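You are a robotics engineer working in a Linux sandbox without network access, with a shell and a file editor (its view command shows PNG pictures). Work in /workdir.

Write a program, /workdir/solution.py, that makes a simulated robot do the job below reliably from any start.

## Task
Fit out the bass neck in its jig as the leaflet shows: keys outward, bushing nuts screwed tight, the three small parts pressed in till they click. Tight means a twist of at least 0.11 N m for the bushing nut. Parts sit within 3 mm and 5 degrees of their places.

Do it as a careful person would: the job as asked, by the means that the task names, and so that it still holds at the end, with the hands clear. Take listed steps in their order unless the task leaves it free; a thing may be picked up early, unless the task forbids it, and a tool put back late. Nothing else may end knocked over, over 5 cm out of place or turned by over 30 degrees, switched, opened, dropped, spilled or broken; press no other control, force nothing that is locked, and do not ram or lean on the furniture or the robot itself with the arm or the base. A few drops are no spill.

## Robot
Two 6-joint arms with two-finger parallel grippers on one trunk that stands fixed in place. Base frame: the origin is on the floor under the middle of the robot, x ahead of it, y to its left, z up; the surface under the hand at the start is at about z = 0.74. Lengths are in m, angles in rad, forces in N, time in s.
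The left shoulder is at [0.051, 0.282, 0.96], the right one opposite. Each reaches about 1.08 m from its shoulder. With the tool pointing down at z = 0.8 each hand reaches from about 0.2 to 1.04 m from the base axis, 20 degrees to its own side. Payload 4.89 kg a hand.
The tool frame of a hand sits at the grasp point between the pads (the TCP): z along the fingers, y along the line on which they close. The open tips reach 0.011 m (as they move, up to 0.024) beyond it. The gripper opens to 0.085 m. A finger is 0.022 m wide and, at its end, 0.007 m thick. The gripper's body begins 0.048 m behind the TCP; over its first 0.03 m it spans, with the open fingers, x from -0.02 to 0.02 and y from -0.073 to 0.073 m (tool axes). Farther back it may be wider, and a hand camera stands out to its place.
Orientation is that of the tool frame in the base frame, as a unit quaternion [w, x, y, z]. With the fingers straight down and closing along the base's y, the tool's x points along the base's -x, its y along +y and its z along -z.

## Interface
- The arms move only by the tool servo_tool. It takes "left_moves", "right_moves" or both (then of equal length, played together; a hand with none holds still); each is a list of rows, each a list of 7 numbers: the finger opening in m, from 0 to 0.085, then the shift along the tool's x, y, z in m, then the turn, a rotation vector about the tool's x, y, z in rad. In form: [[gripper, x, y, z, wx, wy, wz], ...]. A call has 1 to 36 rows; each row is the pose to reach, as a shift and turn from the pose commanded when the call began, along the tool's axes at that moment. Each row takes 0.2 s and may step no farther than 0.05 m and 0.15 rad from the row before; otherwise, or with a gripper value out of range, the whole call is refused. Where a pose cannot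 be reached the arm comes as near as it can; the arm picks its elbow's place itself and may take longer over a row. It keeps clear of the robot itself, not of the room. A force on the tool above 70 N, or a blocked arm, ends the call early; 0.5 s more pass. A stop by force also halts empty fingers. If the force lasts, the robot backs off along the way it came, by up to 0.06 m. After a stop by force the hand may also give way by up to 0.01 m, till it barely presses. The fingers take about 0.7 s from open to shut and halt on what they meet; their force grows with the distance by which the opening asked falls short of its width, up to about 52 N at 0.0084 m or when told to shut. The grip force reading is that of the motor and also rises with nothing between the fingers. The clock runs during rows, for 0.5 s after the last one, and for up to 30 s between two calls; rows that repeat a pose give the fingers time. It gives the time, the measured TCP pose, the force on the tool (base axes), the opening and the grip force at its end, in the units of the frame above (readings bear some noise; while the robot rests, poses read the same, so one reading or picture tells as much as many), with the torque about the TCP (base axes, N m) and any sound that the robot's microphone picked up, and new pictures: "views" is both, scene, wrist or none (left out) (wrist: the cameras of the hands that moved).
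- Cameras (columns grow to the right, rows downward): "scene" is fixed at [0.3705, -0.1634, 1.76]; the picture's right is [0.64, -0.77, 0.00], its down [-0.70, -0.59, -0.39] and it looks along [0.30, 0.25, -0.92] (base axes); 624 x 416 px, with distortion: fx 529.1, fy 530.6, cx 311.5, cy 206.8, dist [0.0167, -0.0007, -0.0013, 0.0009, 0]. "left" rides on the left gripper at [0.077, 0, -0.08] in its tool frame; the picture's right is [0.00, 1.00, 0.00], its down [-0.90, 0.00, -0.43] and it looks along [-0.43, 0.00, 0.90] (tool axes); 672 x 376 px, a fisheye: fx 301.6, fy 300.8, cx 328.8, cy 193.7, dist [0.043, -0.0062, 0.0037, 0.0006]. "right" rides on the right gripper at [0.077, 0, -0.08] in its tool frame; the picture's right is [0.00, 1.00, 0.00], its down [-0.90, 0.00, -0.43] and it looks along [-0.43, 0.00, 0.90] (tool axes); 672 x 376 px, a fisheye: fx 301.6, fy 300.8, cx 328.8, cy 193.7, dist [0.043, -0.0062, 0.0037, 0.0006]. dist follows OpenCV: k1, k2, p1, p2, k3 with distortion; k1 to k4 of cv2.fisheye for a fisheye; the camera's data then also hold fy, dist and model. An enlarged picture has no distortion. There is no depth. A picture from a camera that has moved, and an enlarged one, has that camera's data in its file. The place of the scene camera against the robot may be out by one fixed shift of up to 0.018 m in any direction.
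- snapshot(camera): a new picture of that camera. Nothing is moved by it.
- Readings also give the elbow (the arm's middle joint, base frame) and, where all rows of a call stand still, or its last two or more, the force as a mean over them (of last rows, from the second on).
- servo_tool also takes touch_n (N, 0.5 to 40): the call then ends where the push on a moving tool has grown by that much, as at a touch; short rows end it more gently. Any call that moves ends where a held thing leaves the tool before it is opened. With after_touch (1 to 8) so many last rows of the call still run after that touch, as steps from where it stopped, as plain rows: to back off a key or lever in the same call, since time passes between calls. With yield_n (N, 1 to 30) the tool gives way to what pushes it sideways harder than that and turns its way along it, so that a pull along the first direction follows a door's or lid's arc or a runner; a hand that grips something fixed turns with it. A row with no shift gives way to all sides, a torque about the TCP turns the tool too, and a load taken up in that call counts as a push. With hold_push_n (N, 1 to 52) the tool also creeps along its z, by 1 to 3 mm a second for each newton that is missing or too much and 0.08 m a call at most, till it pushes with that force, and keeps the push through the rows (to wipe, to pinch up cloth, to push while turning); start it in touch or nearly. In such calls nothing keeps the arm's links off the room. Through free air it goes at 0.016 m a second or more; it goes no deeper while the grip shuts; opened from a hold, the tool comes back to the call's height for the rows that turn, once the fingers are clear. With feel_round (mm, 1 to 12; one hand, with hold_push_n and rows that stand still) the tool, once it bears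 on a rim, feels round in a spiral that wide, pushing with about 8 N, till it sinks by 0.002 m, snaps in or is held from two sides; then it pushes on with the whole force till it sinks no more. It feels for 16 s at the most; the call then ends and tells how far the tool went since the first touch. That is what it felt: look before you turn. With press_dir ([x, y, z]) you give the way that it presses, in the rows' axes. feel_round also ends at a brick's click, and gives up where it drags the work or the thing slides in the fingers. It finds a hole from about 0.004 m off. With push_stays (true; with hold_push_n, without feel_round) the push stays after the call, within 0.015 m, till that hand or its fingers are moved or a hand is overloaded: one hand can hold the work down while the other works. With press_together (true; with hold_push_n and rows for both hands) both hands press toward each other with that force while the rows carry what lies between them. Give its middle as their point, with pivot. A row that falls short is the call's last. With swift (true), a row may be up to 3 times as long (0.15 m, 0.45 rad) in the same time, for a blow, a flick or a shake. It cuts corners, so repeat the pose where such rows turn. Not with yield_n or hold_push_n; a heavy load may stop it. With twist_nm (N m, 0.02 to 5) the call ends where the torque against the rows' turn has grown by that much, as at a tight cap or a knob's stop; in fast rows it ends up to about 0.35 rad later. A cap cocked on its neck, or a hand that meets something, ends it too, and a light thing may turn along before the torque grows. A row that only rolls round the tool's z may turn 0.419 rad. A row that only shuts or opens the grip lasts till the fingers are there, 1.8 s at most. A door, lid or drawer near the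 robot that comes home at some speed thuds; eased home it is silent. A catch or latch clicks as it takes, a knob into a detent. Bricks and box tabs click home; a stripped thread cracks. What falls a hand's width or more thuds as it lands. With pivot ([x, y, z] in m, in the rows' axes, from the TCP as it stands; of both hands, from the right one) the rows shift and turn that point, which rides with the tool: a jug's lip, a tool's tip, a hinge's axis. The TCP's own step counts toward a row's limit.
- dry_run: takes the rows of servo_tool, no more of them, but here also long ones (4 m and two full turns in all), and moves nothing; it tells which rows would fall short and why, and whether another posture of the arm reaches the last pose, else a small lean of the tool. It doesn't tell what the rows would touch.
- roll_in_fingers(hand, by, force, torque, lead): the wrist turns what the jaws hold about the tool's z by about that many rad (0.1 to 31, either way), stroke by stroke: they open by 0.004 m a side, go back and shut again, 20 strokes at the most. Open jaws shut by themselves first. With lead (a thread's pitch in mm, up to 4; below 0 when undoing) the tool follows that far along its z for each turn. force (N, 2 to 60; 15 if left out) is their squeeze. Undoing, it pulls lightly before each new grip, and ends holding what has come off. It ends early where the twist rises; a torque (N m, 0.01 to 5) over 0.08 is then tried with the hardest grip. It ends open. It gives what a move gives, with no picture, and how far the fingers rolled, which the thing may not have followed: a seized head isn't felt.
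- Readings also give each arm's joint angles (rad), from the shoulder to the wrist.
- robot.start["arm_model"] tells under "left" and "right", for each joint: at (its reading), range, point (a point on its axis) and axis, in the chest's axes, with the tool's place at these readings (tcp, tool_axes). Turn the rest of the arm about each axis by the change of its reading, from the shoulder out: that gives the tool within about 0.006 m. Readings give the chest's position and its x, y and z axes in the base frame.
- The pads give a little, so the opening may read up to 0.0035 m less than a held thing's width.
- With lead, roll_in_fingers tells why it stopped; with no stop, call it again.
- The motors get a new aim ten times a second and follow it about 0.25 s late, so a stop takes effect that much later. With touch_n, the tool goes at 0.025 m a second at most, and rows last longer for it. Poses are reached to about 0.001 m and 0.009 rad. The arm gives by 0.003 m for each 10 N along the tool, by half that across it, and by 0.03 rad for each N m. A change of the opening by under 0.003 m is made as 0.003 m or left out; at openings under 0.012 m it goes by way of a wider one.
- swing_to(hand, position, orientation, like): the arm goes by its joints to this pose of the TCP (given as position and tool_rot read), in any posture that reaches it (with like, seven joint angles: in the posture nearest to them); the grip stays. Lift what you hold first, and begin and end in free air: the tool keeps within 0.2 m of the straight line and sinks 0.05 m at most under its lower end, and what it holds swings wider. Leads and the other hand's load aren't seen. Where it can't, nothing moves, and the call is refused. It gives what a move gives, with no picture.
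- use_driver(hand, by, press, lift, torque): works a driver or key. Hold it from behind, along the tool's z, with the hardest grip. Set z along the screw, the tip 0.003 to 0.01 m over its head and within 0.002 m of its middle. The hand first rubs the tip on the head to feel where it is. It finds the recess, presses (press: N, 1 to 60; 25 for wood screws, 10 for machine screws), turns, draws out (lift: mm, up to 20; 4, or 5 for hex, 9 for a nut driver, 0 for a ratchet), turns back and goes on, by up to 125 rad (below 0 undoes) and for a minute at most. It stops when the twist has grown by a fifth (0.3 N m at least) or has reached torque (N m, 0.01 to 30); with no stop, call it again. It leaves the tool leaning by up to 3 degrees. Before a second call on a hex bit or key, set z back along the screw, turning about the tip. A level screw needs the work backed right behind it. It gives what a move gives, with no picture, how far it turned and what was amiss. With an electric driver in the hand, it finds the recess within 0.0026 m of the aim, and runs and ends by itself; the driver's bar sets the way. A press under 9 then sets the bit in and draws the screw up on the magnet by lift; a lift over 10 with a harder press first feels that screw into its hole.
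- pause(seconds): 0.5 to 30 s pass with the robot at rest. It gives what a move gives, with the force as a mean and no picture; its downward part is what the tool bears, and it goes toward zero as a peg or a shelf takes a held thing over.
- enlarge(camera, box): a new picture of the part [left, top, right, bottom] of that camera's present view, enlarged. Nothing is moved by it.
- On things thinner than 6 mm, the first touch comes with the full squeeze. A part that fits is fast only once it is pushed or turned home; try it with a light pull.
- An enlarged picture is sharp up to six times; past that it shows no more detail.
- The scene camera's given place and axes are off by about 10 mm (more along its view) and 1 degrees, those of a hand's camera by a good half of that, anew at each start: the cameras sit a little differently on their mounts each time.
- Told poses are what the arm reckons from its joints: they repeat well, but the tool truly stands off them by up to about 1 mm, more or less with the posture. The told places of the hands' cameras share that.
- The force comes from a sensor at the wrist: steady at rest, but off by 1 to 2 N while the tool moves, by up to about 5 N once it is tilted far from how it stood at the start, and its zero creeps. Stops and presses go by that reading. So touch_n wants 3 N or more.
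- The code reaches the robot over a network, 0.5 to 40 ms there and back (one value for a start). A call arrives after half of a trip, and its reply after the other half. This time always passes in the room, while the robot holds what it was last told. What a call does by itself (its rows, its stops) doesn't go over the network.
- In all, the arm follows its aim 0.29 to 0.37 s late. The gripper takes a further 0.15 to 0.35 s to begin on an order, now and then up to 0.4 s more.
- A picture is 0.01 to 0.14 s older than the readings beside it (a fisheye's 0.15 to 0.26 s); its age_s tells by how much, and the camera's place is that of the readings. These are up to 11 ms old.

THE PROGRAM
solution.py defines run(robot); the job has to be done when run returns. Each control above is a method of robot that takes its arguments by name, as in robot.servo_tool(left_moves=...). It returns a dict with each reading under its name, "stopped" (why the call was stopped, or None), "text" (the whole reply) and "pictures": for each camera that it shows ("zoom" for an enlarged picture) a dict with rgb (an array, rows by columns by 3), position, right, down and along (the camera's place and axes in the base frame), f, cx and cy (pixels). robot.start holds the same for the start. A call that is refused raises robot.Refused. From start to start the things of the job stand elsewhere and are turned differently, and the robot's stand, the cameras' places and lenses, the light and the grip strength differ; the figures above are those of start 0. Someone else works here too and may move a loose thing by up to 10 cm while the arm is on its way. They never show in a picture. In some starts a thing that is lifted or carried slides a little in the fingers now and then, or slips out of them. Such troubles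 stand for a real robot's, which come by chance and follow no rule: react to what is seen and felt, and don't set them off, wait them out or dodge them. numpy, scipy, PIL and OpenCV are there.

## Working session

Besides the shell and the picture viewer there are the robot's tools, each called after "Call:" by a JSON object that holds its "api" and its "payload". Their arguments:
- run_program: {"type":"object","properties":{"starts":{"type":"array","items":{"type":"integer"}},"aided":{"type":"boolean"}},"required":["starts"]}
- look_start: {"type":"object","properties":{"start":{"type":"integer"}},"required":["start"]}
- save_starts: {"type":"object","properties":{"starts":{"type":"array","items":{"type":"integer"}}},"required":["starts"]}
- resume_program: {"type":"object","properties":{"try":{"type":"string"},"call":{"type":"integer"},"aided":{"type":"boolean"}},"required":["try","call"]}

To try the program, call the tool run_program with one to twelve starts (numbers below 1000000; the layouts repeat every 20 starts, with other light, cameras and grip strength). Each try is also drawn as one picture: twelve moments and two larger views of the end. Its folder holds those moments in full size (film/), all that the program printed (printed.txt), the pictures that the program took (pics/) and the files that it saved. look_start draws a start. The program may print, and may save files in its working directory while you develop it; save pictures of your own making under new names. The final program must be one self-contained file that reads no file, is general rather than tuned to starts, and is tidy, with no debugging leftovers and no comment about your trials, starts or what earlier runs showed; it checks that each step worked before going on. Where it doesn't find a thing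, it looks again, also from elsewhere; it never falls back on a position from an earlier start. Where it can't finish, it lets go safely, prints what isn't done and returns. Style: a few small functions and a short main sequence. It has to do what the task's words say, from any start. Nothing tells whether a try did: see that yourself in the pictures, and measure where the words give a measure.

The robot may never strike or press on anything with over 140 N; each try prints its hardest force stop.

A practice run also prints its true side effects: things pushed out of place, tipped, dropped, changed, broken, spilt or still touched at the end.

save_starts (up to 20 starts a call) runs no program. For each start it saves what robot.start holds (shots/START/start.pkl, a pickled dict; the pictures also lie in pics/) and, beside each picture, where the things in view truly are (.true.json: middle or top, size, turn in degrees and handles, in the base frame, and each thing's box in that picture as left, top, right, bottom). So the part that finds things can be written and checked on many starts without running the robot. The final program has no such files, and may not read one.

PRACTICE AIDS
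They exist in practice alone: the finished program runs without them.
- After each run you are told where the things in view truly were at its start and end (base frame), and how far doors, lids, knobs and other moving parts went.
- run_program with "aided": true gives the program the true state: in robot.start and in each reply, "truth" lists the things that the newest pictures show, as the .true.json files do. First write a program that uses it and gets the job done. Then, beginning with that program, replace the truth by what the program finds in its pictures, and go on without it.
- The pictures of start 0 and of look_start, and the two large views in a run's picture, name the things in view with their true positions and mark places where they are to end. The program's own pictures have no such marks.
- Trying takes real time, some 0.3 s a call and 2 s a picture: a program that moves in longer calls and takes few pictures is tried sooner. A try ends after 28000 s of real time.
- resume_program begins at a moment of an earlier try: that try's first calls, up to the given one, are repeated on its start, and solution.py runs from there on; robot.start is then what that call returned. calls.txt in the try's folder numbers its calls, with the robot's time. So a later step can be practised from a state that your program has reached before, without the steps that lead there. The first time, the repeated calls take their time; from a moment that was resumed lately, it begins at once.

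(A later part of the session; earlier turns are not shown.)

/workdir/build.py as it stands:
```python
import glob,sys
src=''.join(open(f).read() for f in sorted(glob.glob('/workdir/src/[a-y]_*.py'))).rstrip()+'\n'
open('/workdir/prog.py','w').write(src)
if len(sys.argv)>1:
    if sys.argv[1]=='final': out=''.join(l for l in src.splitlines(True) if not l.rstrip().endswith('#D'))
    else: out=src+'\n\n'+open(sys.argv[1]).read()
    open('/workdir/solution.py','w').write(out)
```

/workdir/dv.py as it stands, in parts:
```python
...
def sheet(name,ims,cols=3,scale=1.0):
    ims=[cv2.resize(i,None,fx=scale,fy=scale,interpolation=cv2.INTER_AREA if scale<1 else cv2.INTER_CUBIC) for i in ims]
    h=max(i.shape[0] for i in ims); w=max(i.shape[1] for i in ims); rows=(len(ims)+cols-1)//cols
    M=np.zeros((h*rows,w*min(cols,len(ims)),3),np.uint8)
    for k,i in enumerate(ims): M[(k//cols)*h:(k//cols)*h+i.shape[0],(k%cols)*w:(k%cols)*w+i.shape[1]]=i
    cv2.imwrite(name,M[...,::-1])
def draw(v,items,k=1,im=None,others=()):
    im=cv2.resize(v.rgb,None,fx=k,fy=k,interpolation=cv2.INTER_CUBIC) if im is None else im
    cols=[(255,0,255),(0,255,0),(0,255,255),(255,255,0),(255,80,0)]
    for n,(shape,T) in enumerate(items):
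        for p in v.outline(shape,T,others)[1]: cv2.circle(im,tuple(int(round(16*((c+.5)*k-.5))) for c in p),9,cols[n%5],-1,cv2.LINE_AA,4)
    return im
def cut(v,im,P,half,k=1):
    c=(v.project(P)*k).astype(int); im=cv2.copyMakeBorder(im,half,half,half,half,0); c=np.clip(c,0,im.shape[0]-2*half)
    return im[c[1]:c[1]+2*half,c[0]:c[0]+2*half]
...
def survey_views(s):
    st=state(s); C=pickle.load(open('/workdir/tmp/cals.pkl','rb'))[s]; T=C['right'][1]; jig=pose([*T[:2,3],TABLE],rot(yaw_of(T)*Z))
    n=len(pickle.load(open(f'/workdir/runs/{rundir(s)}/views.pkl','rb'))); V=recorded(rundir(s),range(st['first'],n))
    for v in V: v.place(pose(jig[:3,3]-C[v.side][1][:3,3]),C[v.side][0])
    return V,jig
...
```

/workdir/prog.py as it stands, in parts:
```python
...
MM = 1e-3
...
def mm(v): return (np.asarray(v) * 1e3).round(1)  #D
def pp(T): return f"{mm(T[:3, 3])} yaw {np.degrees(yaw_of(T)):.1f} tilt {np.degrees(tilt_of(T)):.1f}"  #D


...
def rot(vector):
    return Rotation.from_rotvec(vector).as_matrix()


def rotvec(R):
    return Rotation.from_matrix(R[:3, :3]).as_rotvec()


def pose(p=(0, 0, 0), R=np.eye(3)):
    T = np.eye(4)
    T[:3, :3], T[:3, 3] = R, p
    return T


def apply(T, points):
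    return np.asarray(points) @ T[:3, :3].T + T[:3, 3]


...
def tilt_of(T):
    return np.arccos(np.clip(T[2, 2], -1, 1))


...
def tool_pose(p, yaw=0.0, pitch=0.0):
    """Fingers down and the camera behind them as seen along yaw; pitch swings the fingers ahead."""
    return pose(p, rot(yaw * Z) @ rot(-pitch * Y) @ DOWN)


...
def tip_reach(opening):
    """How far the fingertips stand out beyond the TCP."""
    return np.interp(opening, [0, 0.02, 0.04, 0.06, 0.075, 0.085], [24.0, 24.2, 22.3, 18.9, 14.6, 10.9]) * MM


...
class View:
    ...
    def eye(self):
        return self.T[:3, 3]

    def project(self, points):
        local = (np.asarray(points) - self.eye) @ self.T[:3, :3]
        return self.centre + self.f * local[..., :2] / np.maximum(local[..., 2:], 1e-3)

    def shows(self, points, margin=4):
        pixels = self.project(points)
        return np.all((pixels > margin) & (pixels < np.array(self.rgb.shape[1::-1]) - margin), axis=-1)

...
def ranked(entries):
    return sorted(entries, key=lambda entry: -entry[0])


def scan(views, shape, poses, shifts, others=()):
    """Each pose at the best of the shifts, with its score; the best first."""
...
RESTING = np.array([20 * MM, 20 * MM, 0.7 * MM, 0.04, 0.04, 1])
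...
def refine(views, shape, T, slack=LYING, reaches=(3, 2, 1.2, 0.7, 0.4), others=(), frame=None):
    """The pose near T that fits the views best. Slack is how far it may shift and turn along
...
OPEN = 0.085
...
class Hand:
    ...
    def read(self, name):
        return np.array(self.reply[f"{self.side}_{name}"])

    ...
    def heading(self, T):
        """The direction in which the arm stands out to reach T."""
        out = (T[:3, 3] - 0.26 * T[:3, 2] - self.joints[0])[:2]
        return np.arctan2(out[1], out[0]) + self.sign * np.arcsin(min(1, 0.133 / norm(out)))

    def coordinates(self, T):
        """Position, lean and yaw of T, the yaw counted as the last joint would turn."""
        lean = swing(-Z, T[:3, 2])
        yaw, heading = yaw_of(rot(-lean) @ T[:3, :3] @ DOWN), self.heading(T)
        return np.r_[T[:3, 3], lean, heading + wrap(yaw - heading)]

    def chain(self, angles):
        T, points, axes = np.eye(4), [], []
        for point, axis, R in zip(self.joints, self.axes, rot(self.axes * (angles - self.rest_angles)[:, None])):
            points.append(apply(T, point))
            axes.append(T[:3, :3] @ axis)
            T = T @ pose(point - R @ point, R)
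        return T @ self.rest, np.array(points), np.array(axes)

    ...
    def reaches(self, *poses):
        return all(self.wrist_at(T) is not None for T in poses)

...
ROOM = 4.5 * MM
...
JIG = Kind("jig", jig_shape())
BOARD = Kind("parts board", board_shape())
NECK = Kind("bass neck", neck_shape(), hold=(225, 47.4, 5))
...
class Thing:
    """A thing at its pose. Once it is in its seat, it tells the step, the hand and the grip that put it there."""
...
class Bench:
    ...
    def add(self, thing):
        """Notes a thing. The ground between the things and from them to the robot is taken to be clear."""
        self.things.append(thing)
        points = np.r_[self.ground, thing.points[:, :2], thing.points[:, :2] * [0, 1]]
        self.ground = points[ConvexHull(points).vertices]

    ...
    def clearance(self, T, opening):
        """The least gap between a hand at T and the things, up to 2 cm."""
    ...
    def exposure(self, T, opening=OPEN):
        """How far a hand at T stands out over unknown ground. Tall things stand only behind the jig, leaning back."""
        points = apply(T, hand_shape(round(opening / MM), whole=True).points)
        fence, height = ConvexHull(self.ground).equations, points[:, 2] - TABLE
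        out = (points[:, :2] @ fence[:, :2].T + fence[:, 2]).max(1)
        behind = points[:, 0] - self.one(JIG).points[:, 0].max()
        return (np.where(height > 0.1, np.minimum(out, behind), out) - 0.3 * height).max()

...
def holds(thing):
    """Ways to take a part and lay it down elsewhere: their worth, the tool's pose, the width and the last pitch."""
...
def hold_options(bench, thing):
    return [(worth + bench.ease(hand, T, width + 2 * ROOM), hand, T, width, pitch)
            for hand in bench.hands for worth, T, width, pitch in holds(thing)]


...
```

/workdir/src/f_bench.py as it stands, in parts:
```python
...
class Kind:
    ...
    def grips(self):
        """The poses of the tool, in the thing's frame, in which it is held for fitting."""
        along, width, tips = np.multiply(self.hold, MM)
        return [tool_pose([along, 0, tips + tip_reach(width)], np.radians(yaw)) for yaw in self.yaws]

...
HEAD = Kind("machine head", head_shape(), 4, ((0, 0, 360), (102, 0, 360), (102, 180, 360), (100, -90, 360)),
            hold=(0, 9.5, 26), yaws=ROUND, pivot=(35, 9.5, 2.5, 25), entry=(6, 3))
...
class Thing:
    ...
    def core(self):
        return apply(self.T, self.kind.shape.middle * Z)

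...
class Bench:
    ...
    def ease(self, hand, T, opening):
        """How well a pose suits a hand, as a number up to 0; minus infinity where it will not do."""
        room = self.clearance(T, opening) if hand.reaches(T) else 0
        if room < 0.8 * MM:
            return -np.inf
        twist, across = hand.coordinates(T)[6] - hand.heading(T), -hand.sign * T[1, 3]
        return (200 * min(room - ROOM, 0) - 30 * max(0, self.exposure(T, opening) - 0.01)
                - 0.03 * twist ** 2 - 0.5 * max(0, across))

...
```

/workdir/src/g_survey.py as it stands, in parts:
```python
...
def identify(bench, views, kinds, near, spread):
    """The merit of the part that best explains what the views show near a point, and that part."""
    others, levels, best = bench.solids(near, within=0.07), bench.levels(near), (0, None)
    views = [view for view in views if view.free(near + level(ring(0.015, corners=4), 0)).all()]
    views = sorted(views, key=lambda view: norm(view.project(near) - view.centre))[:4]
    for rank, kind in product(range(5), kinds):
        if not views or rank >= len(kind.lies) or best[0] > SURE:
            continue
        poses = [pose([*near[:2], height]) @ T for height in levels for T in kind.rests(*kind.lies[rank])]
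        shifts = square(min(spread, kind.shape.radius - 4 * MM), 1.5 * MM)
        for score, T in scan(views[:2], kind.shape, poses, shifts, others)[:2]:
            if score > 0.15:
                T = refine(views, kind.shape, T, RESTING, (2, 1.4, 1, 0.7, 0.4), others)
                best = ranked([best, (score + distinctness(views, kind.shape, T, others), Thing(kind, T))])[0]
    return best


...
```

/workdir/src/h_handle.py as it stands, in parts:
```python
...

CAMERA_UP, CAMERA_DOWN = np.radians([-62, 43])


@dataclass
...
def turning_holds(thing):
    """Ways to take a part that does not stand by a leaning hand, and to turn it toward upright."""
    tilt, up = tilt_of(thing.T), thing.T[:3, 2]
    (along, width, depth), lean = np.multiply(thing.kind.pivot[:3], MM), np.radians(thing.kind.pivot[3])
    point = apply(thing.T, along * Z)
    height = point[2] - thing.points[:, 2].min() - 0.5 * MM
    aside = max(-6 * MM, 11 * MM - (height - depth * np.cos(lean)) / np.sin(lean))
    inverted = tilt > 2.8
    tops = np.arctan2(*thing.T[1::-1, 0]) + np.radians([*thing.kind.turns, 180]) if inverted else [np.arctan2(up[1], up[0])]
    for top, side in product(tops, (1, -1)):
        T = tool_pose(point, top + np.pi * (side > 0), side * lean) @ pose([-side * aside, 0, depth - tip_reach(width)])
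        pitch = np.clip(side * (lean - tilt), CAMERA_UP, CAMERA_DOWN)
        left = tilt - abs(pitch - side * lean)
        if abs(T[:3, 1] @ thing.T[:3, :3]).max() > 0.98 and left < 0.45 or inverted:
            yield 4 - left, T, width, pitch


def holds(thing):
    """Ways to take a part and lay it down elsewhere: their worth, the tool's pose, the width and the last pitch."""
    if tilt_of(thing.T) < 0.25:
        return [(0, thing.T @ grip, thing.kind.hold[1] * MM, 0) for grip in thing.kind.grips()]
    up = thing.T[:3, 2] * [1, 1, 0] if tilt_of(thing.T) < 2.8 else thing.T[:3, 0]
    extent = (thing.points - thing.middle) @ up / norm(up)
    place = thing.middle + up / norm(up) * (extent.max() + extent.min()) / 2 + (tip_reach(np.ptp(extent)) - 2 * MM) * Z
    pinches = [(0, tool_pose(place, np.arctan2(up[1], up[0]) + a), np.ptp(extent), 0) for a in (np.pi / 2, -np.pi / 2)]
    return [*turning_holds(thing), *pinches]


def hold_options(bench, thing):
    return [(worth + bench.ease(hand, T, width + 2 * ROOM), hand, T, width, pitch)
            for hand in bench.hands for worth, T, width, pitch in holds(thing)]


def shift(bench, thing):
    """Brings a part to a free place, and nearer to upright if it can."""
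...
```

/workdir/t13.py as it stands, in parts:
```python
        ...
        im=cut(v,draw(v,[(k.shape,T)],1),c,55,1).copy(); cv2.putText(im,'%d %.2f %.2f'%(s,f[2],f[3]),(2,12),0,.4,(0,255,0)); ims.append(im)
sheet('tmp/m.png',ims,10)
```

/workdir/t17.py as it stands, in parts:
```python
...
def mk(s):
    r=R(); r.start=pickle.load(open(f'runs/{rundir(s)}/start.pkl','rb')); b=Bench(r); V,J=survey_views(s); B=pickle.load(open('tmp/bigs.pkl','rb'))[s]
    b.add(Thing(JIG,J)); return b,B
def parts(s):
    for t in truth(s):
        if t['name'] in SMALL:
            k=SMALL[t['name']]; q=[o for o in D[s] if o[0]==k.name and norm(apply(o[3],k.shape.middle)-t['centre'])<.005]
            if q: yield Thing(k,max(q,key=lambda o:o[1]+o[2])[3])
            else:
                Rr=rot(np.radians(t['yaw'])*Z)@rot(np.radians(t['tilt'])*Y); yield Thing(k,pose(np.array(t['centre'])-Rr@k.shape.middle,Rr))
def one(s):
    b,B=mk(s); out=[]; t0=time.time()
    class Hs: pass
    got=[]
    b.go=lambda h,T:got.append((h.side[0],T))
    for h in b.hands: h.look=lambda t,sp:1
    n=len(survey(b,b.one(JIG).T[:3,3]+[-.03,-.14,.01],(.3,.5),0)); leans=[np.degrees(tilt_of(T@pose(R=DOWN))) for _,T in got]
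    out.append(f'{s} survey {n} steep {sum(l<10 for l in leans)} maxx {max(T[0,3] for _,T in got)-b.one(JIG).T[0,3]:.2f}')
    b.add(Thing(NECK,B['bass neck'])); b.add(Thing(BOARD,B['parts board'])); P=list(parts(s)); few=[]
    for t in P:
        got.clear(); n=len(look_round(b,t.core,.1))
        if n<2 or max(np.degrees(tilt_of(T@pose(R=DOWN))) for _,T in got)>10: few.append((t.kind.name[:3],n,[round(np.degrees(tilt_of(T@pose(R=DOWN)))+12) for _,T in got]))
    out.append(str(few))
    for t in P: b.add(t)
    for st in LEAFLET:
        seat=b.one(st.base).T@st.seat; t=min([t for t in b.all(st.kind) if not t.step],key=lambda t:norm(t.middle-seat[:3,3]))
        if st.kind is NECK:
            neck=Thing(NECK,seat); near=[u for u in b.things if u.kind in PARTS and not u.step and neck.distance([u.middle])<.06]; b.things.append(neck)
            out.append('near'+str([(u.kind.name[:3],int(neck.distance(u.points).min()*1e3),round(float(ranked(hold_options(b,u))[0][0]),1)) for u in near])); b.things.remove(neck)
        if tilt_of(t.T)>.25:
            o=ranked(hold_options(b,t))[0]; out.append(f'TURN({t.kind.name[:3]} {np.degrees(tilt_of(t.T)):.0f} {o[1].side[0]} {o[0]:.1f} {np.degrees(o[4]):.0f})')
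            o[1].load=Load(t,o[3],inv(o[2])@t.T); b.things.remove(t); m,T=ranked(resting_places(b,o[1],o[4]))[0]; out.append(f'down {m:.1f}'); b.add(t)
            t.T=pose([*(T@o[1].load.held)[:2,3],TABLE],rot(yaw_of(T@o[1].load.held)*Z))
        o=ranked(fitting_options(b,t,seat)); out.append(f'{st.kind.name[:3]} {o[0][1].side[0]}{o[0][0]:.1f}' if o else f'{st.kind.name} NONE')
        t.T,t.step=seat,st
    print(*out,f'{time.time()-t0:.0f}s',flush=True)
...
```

```bash
cd /workdir && cat > t18.py <<'E'
from t17 import *
ims=[]
def why(b,T,op):
    allt=b.things; r=[]
    for t in allt:
        b.things=[t]; r.append((round(b.clearance(T,op)*1e3,1),t.kind.name[:5]))
    b.things=allt; return sorted(r)[:2]
for s in range(20,40):
    b,B=mk(s); b.add(Thing(NECK,B['bass neck'])); b.add(Thing(BOARD,B['parts board'])); P=list(parts(s))
    for t in P: b.add(t)
    V=None
    for t in P:
        o=ranked(hold_options(b,t))
        want=4-1.0 if tilt_of(t.T)>.25 else 0
        if tilt_of(t.T)>2.8: want=2
        if o[0][0]<want-1.0:
            H=holds(t); c=max(H,key=lambda h:b.clearance(h[1],h[2]+2*ROOM)+(h[0]>0)*.0005)
            print(s,t.kind.name,mm(apply(inv(b.one(JIG).T),t.middle)),'tilt %.0f'%np.degrees(tilt_of(t.T)),'merit %.1f'%o[0][0],'best room',why(b,c[1],c[2]+2*ROOM),'worth %.1f'%c[0],[h.reaches(c[1]) for h in b.hands],'exp',mm(b.exposure(c[1],c[2]+2*ROOM)))
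            V=V or survey_views(s)[0]; v=min([v for v in V if v.shows(t.middle)],key=lambda v:norm(v.project(t.middle)-v.centre)); im=cut(v,draw(v,[(t.kind.shape,t.T)],2),t.middle,100,2).copy(); cv2.putText(im,str(s),(2,14),0,.5,(0,255,0)); ims.append(im)
sheet('tmp/m.png',ims,7)
E
python3 t18.py
```

```text
20 string nut [-55.73 149.1    2.28] tilt 91 merit 1.4 best room [(np.float64(4.6), 'strin'), (np.float64(4.8), 'bass ')] worth 3.7 [True, False] exp 79.39
21 bushing nut [-210.98 -100.35    7.89] tilt 2 merit -inf best room [(np.float64(-0.9), 'parts'), (np.float64(4.5), 'bushi')] worth 0.0 [True, True] exp 1.95
23 bushing nut [-36.01 104.97   8.27] tilt 1 merit -inf best room [(np.float64(-5.7), 'jig'), (np.float64(4.5), 'bushi')] worth 0.0 [True, False] exp 4.92
26 bushing nut [-208.42   34.53    8.31] tilt 1 merit -inf best room [(np.float64(-6.1), 'parts'), (np.float64(4.5), 'bushi')] worth 0.0 [True, True] exp 7.22
27 string nut [  7.55 193.45   3.52] tilt 89 merit 1.4 best room [(np.float64(4.6), 'strin'), (np.float64(8.5), 'bass ')] worth 3.7 [True, False] exp 83.79
29 string nut [-79.12 183.02   3.57] tilt 90 merit -0.7 best room [(np.float64(4.6), 'strin'), (np.float64(10.0), 'bass ')] worth 3.7 [False, False] exp 89.71
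31 machine head [ 452.54 -155.37   26.9 ] tilt 1 merit -inf best room [(np.float64(4.8), 'machi'), (20.0, 'bass ')] worth 0.0 [False, False] exp -123.43
31 bushing nut [-76.27 -72.48   8.94] tilt 2 merit -inf best room [(np.float64(-4.0), 'jig'), (np.float64(4.5), 'bushi')] worth 0.0 [True, True] exp -131.9
34 bushing nut [-106.07 -141.47    9.96] tilt 112 merit -inf best room [(np.float64(0.5), 'parts'), (np.float64(4.6), 'bushi')] worth 3.6 [True, True] exp 0.55
35 bushing nut [-108.32   98.09   10.14] tilt 112 merit -1.3 best room [(np.float64(4.6), 'bushi'), (np.float64(8.1), 'bass ')] worth 3.6 [False, False] exp 117.1
38 string nut [ 99.92 -55.46   5.63] tilt 171 merit -inf best room [(np.float64(-3.6), 'jig'), (np.float64(4.6), 'strin')] worth 2.3 [True, True] exp -238.94
39 bushing nut [96.78 50.1  10.16] tilt 59 merit -inf best room [(np.float64(-1.9), 'jig'), (np.float64(1.8), 'bass ')] worth 4.0 [False, True] exp -6.69
39 string nut [-198.48   74.43   12.16] tilt 93 merit -inf best room [(np.float64(-1.7), 'parts'), (np.float64(4.9), 'strin')] worth 0.0 [True, False] exp 11.92
```

View /workdir/tmp/m.png

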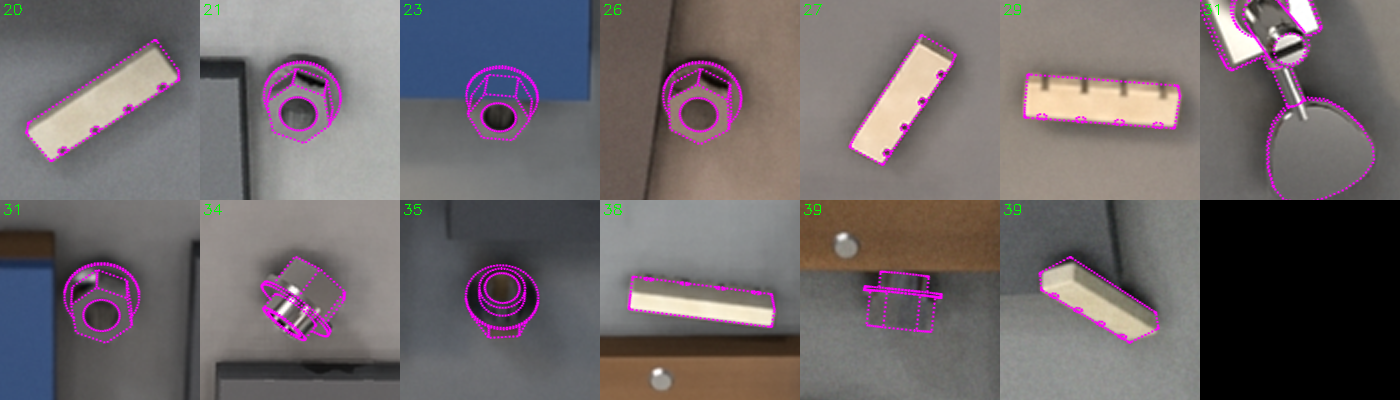

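```bash
cd /workdir && python3 - <<'E'
s=open('/workdir/src/h_handle.py').read()
a=s.index("def holds(thing):"); b=s.index("def hold_options")
s=s[:a]+'''def pinches(thing):
    """Ways to take a part from straight above, also with the fingers off its middle, and to leave it as it lies."""
    tilt = tilt_of(thing.T)
    ahead = thing.T[:3, 2 if UPRIGHT < tilt < INVERTED else 0]
    any_way = thing.kind.shape.round and not UPRIGHT < tilt < INVERTED
    tips = thing.T[2, 3] + thing.kind.hold[2] * MM if tilt < UPRIGHT else thing.middle[2] - 2 * MM
    for yaw, aside in product(range(0, 360, 15 if any_way else 90), (0, -7 * MM, 7 * MM)):
        T = tool_pose([*thing.core[:2], tips], np.arctan2(ahead[1], ahead[0]) + np.radians(yaw))
        across = apply(inv(T), thing.points[thing.points[:, 2] > tips])[:, 1]
        width = np.ptp(across)
        yield -30 * abs(aside), T @ pose([aside, across.min() + width / 2, -tip_reach(width)]), width, 0


'''+s[b:]
s=s.replace('''def hold_options(bench, thing):
    return [(worth + bench.ease(hand, T, width + 2 * ROOM), hand, T, width, pitch)
            for hand in bench.hands for worth, T, width, pitch in holds(thing)]
''','''def hold_options(bench, thing):
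    """Ways to take a part and lay it down again: their merit, the hand, its pose, the width and the last pitch."""
    holds = [*pinches(thing), *(turning_holds(thing) if tilt_of(thing.T) > UPRIGHT else ())]
    return [(worth + bench.ease(hand, T, width + 2 * ROOM), hand, T, width, pitch)
            for hand in bench.hands for worth, T, width, pitch in holds if width + 2 * ROOM < OPEN]
''')
s=s.replace("inverted = tilt > 2.8","inverted = tilt > INVERTED").replace("CAMERA_UP, CAMERA_DOWN = np.radians([-62, 43])\n","CAMERA_UP, CAMERA_DOWN = np.radians([-62, 43])\nUPRIGHT, INVERTED = np.radians([15, 160])\n")
s=s.replace("any_way = thing.kind.shape.round and not","any_way = len(thing.kind.yaws) > 2 and not")
open('/workdir/src/h_handle.py','w').write(s)
s=open('/workdir/src/i_fit.py').read()
s=s.replace("tilt_of(thing.T) < 0.25","tilt_of(thing.T) < UPRIGHT")
open('/workdir/src/i_fit.py','w').write(s)
s=open('/workdir/src/f_bench.py').read()
s=s.replace("- 30 * max(0, self.exposure(T, opening) - 0.01)","- 2500 * max(0, self.exposure(T, opening) - 0.005) ** 2")
open('/workdir/src/f_bench.py','w').write(s)
s=open('/workdir/src/g_survey.py').read()
s=s.replace('''        for score, T in scan(views[:2], kind.shape, poses, shifts, others)[:2]:
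            if score > 0.15:
                T = refine(views, kind.shape, T, RESTING, (2, 1.4, 1, 0.7, 0.4), others)
''','''        for score, T in scan(views[:2], kind.shape, poses, shifts, others)[:2]:
            middle = apply(T, kind.shape.middle)
            for U in (T, pose(middle, rot(np.pi * Z)) @ pose(-middle) @ T) if score > 0.15 else ():
                T = refine(views, kind.shape, U, RESTING, (2, 1.4, 1, 0.7, 0.4), others)
''')
open('/workdir/src/g_survey.py','w').write(s)
E
python3 build.py; sed -i 's/H=holds(t);/H=[*pinches(t)];/; s/want=4-1.0 if tilt_of(t.T)>.25 else 0/want=0/; s/if tilt_of(t.T)>2.8: want=2//; s/want-1.0/-.5/' t18.py; python3 t18.py; cat > t19.py <<'E'
from t17 import *
b,B=mk(31); t=[t for t in parts(31) if t.kind is HEAD]; t=min(t,key=lambda t:t.T[1,3]); print(pp(t.T)); h=b.hands[1]
print(b.hands[0].robot.start['arm_model']['right']['range'])
for G in HEAD.grips()[::3]:
    T=t.T@G; heading=h.heading(T)
    q = np.array([-h.sign * heading, 0.4, 1.6, 2.0, 1.57, h.sign * (h.coordinates(T)[6] - heading)])
    for _ in range(20):
            F, points, axes = h.chain(q)
            error = np.r_[T[:3, 3] - F[:3, 3], rotvec(T @ inv(F))]
            J = np.c_[np.cross(axes, F[:3, 3] - points), axes].T
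            step = J.T @ np.linalg.solve(J @ J.T + 1e-4 * np.eye(6), error)
            q += step / max(1, 2 * abs(step).max())
    print(q,abs(error).max())
E
python3 t19.py
```

```text
20 bushing nut [-218.4  -67.1    7.8] tilt 1 merit -1.1 best room [(np.float64(4.4), 'bushi'), (np.float64(6.3), 'parts')] worth 0.0 [True, False] exp 27.72
21 string nut [-113.17  211.89    2.62] tilt 93 merit -0.6 best room [(np.float64(4.6), 'strin'), (np.float64(8.7), 'bass ')] worth 0.0 [True, False] exp 36.22
27 string nut [  7.55 193.45   3.52] tilt 89 merit -0.7 best room [(np.float64(4.6), 'strin'), (np.float64(12.3), 'bass ')] worth 0.0 [True, False] exp 22.0
31 machine head [ 452.54 -155.37   26.9 ] tilt 1 merit -inf best room [(np.float64(4.3), 'machi'), (20.0, 'bass ')] worth 0.0 [False, False] exp -123.57
34 truss rod cover [-27.29 206.73   4.17] tilt 2 merit -0.7 best room [(np.float64(4.5), 'truss'), (20.0, 'bass ')] worth -0.2 [True, False] exp 52.87
36 bushing nut [-77.65  83.22   8.05] tilt 1 merit -0.7 best room [(np.float64(1.3), 'parts'), (np.float64(3.3), 'jig')] worth 0.0 [True, True] exp -67.68
38 string nut [ 99.92 -55.46   5.63] tilt 171 merit -inf best room [(np.float64(-2.4), 'jig'), (np.float64(4.6), 'strin')] worth 0.0 [True, True] exp -219.75
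39 string nut [-198.48   74.43   12.16] tilt 93 merit -1.2 best room [(np.float64(0.8), 'parts'), (np.float64(3.8), 'strin')] worth -0.2 [True, False] exp 14.85
[ 384.73 -461.36  740.37] yaw -65.53 tilt 0.80
[[-2.96706, 2.96706], [-1.65806, 1.95477], [0.0, 0.0], [0.03491, 2.86234], [-1.15192, 4.76475], [-2.96706, 2.96706], [-3.05433, 3.05433]]
[-0.5417  0.0594  2.6314  2.7029  1.5776  0.6021] 2.7755575615628914e-16
[-0.5418  0.0592  2.6315  2.7029  1.5776 -0.9688] 3.757668996274471e-16
[-0.542   0.0592  2.6315  2.7029  1.5776 -2.5398] 5.742788531072354e-16
[-0.5419  0.0594  2.6313  2.7029  1.5776  2.1727] 7.712148242934608e-16
```

```bash
cd /workdir && wc -l src/* && cat src/a_geometry.py src/b_shapes.py
```

```text
   84 src/a_geometry.py
  176 src/b_shapes.py
  179 src/c_vision.py
  176 src/d_hand.py
   68 src/e_jig.py
  165 src/f_bench.py
  146 src/g_survey.py
  167 src/h_handle.py
  267 src/i_fit.py
 1428 total
"""Fit out a bass neck in its jig, in the order of the leaflet.

Things are found by fitting the edges of their solid models to pictures from the hand cameras.
A pose is a 4 x 4 matrix in metres; the models are drawn in millimetres.
"""
from dataclasses import dataclass
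from functools import lru_cache
from itertools import product

import cv2
import numpy as np
from numpy.linalg import inv, norm
from scipy import fft
from scipy.ndimage import gaussian_filter, maximum_filter
from scipy.optimize import least_squares
from scipy.spatial import ConvexHull
from scipy.spatial.transform import Rotation

MM = 1e-3
TABLE = 0.74
X, Y, Z = np.eye(3)
DOWN = np.diag([-1.0, 1.0, -1.0])


class Trouble(Exception):
    """A step has not gone as it should."""
def log(*a, **k): print('   ', *a, **k)  #D
def snap(*a, **k): pass  #D
def mm(v): return (np.asarray(v) * 1e3).round(1)  #D
def pp(T): return f"{mm(T[:3, 3])} yaw {np.degrees(yaw_of(T)):.1f} tilt {np.degrees(tilt_of(T)):.1f}"  #D


# ---------------------------------------------------------------- poses

def rot(vector):
    return Rotation.from_rotvec(vector).as_matrix()


def rotvec(R):
    return Rotation.from_matrix(R[:3, :3]).as_rotvec()


def pose(p=(0, 0, 0), R=np.eye(3)):
    T = np.eye(4)
    T[:3, :3], T[:3, 3] = R, p
    return T


def apply(T, points):
    return np.asarray(points) @ T[:3, :3].T + T[:3, 3]


def raised(T, height):
    return pose(height * Z) @ T


def wrap(angle):
    return (angle + np.pi) % (2 * np.pi) - np.pi


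def yaw_of(T):
    return np.arctan2(T[1, 0] - T[0, 1], T[0, 0] + T[1, 1])


def swing(a, b):
    """The shortest rotation vector that takes the unit vector a to b."""
    axis = np.cross(a, b)
    return np.arctan2(norm(axis), a @ b) * (axis / norm(axis) if norm(axis) > 1e-9 else X)


def tilt_of(T):
    return np.arccos(np.clip(T[2, 2], -1, 1))


def gap(A, B):
    """The distance and the angle between two poses."""
    return norm(A[:3, 3] - B[:3, 3]), norm(rotvec(inv(A) @ B))


def tool_pose(p, yaw=0.0, pitch=0.0):
    """Fingers down and the camera behind them as seen along yaw; pitch swings the fingers ahead."""
    return pose(p, rot(yaw * Z) @ rot(-pitch * Y) @ DOWN)


# ---------------------------------------------------------------- models

def ring(radius, at=(0, 0), corners=24, phase=0.0):
    a = (np.arange(corners) + phase) * 2 * np.pi / corners
    return radius * np.c_[np.cos(a), np.sin(a)] + at


def rect(x0, x1, y0, y1):
    return np.array([[x0, y0], [x1, y0], [x1, y1], [x0, y1]], float)


def mirrored(half):
    return np.r_[half, np.array(half)[::-1] * [1, -1]]


def level(outline, z):
    return np.c_[outline, np.full(len(outline), z)]


def prism(outline, z0, z1):
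    return np.r_[level(outline, z0), level(outline, z1)]


def box(x0, x1, y0, y1, z0, z1):
    return prism(rect(x0, x1, y0, y1), z0, z1)


def lathe(*profile):
    return np.concatenate([level(ring(radius), z) for radius, z in profile])


def rounded_box(a, b, height, radius):
    steps = np.linspace(0, np.pi / 2, 4)
    ball = [[np.cos(u) * np.cos(w), np.cos(u) * np.sin(w), np.sin(u)] for u in steps for w in steps]
    corner = radius * (np.array(ball) - 1) + [a, b, height / 2]
    return np.concatenate([corner * signs for signs in product((1, -1), repeat=3)]) + height / 2 * Z


def hull_edges(points):
    """Ends, the two face normals and the sharpness of every edge of a convex solid."""
    hull = ConvexHull(points)
    for i, (corners, neighbours) in enumerate(zip(hull.simplices, hull.neighbors)):
        for k, j in enumerate(neighbours):
            m, n = hull.equations[i, :3], hull.equations[j, :3]
            if j > i and m @ n < 0.9999:
                yield points[corners[k - 1]], points[corners[k - 2]], m, n, m @ n < 0.8


class Shape:
    """Convex solids, marks (outline, face normal) on them, and blocks that only hide and collide."""

    def __init__(self, solids=(), marks=(), blocks=(), pitch=1.3):
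        self.points = np.concatenate([*solids, *blocks]) * MM
        self.middle = (self.points.min(0) + self.points.max(0)) / 2
        self.radius = norm(self.points - self.middle, axis=1).max()
        self.planes = [np.unique(ConvexHull(p).equations.round(5), axis=0) * [1, 1, 1, MM]
                       for p in [*solids, *blocks]]
        lines = [edge for solid in solids for edge in hull_edges(solid)]
        lines += [(a, b, n, n, True) for loop, n in marks for a, b in zip(loop, np.roll(loop, -1, 0))]
        samples = []
        for a, b, m, n, sharp in lines:
            count = int(np.ceil(norm(b - a) / pitch))
            samples += [[*(a + (b - a) * (i + 0.5) / count) * MM, *(b - a) / count * MM, *m, *n, sharp]
                        for i in range(count)]
        self.samples = np.reshape(samples, (-1, 13))

    def hides(self, points, eye):
        """Which points the shape hides from the eye, all in its own frame."""
        rays = (eye - points) / norm(eye - points, axis=1)[:, None]
        hidden = np.zeros(len(points), bool)
        for planes in self.planes:
            rate = rays @ planes[:, :3].T + 1e-12
            cross = -(points @ planes[:, :3].T + planes[:, 3] + 0.1 * MM) / rate
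            hidden |= np.where(rate < 0, cross, 0).max(1).clip(0) < np.where(rate > 0, cross, 9).min(1)
        return hidden

    def edges(self, eye):
        """Middles and spans of the pieces of edge that the eye sees."""
        s = self.samples
        first, second = (np.sum((eye - s[:, :3]) * s[:, k:k + 3], 1) > 0 for k in (6, 9))
        s = s[np.where(s[:, 12] > 0, first | second, first ^ second)]
        s = s[~self.hides(s[:, :3], eye)]
        return s[:, :3], s[:, 3:6]

    def distance(self, points, lift=1.0):
        """About how far each point lies outside; with lift, height over a top face counts more."""
        return np.min([((points @ p[:, :3].T + p[:, 3]) * np.where(p[:, 2] > 0.95, lift, 1)).max(1)
                       for p in self.planes], axis=0)


POSTS = [(-26, 25), (-26, -25), (26, 25), (26, -25)]


def jig_shape():
    pockets = [rect(x - 13.55, x + 13.55, y - 13.55, y + 13.55) for x, y in POSTS]
    plate = rect(-62.7, 62.1, -92, 92)
    marks = [(level(o, z), Z) for o in [*pockets, plate] for z in (18, 24)]
    marks += [(level(rect(62.1, 440, -40, 40), 12), Z)]
    blocks = [prism(plate, 0, 18), box(62, 440, -40, 40, 0, 12), box(390, 430, -38, 38, 12, 32),
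              box(390, 430, -38, -29.5, 32, 44), box(390, 430, 29.5, 38, 32, 44)]
    blocks += [box(a, b, -92, 92, 18, 24) for a, b in ((-62.7, -39.55), (-12.45, 12.45), (39.55, 62.1))]
    blocks += [box(-62.7, 62.1, a, b, 18, 24) for a, b in ((-92, -38.55), (-11.45, 11.45), (38.55, 92))]
    return Shape([], marks, blocks, pitch=3)


def neck_shape():
    paddle = np.array([(66, 33.5), (56, 37.3), (46, 38.8), (16, 38.8), (-19, 40.5), (-34, 39.5), (-46, 36.5),
                       (-56, 31), (-60.3, 23.5), (-60.6, 15), (-51, -23), (-46, -32), (-39, -36.8), (-24, -39),
                       (46, -38.8), (56, -37.3), (66, -33.5)])
    throat = mirrored([(66, 33.5), (76, 27.5), (86, 23.3), (99.3, 21)])
    frets = 112 + 508 * (1 - 2 ** (-np.arange(18) / 12))
    dots = [((frets[n - 1] + frets[n]) / 2, y) for n, y in ((3, 0), (5, 0), (7, 0), (9, 0), (12, 11), (12, -11), (15, 0))]
    face = [np.r_[throat[3::-1], paddle[1:-1], throat[:3:-1]], ring(2.85, (52, 0)), rect(72.5, 89.5, -3.75, 3.75)]
    marks = [(level(o, 14.3), Z) for o in face + [ring(7.45, at) for at in POSTS]]
    inlays = [ring(3, at, 12) for at in dots] + [rect(x - 0.8, x + 0.8, -21, 21) for x in frets[1:]]
    marks += [(level(o, 24.7), Z) for o in inlays]
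    solids = [prism(mirrored([(112, 21.5), (442, 28)]), 20.5, 24.4), box(99.5, 105, -21.4, 21.4, 17.5, 20.4)]
    blocks = [prism(paddle, 0, 14.2), prism(throat * [1, 0.9], 0, 14.2), box(99.3, 112, -21.4, 21.4, 0, 17.4),
              prism(mirrored([(112, 21.5), (442, 28)]), 0, 20.5)]
    return Shape(solids, marks, blocks, pitch=2)


def head_shape():
    key = mirrored([(30.3, 3), (33, 7.6), (38, 11.1), (44, 13.4), (50, 14.2), (54.5, 13), (57.5, 8.6), (58.8, 3)])
    shaft, boss = (lathe((r, a), (r, b))[:, [0, 2, 1]] + 7 * Z for r, a, b in ((2.3, 18.3, 30.3), (3.2, 13, 18.3)))
    return Shape([rounded_box(13, 13, 14, 1.5), lathe((6.85, 14), (6.85, 17.6), (4.75, 20.2)),
                  lathe((4.75, 20.2), (4.75, 51), (3.5, 53)), prism(key[:, ::-1], 6.8, 8.7), shaft, boss],
                 [(level(rect(-12.3, 12.3, -12.3, 12.3), 13.9), Z)])


def nut_shape():
    solids = [lathe((6.85, 0), (6.85, 4.6)), lathe((10.95, 4.6), (10.95, 5.5)),
              prism(ring(9.25, corners=6, phase=0.5), 5.5, 15.4)]
    return Shape(solids, [(level(ring(5.2), 15.4), Z), (level(ring(5.2), 0), -Z)])


def string_nut_shape():
    notches = [(y - 1.2, y + 1.2) for y in (-16.5, -5.5, 5.5, 16.5)]
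    marks = [(level(rect(-3, 3, a, b), 11), Z) for a, b in notches]
    marks += [(level(rect(a, b, 9.3, 11), 3 * s)[:, [2, 0, 1]], s * X) for a, b in notches for s in (1, -1)]
    return Shape([rounded_box(3, 21.4, 11, 0.5)], marks)


def cover_shape():
    outline = mirrored([(16.2, 11), (3.6, 10.9), (-2.9, 9.8), (-9.4, 8.5), (-13.9, 6.6), (-16.9, 3.7), (-18, 0.8)])
    return Shape([prism(outline, 5, 7.6), box(-7.7, 7.7, -3.1, 3.1, 0, 5)], [(level(outline * [0.96, 0.935], 8), Z)])


def retainer_shape():
    return Shape([lathe((1.5, 0), (2.35, 1), (2.35, 8)), lathe((5.95, 8), (5.95, 11)),
                  lathe((5.95, 11), (7.95, 12), (7.95, 18.3), (7.2, 19))])


def board_shape():
    pegs = [lathe((3.9, 12), (3.9, 19)) + [x, y, 0] for x, y in product((-26, 26), (-68, -20))]
    rails = [box(-15, 15, y, y + 3, 12, 15) for y in (63.5, 73.5)] + [box(x, x + 4, 21, 31, 12, 18) for x in (11, 33)]
    holes = [(level(outline, 12), Z) for outline in (rect(15, 33, 22, 30), ring(2.8, (-30, 26), 12))]
    return Shape([box(-52, 52, -92, 92, 0, 12), *pegs, *rails], holes, pitch=2.5)


def tip_reach(opening):
    """How far the fingertips stand out beyond the TCP."""
    return np.interp(opening, [0, 0.02, 0.04, 0.06, 0.075, 0.085], [24.0, 24.2, 22.3, 18.9, 14.6, 10.9]) * MM


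@lru_cache
def hand_shape(opening_mm, whole=False):
    """The fingers, which the hand's camera sees, or the whole hand."""
    g, e = opening_mm / 2, tip_reach(opening_mm * MM) / MM
    finger = [box(-11, 11, g, g + 7, e - 39, e), box(-8, 8, g + 7, g + 13.5, e - 39, e - 6),
              np.r_[level(rect(-14, 14, g, g + 31), e - 39), prism(rect(-19, 19, 6, 63 + g / 4), -92, -68)]]
    palm = np.r_[level(rect(-20, 20, -25, 25), -47), level(rect(-24, 24, -42, 42), -80)]
    body = [lathe((30, -80), (38, -95), (44, -260)), box(-54, -28, -18, 18, -135, -83), box(38, 101, -24, 24, -122, -77)]
    return Shape([palm, *finger] + [p * [1, -1, 1] for p in finger] + body * whole, pitch=6)
```

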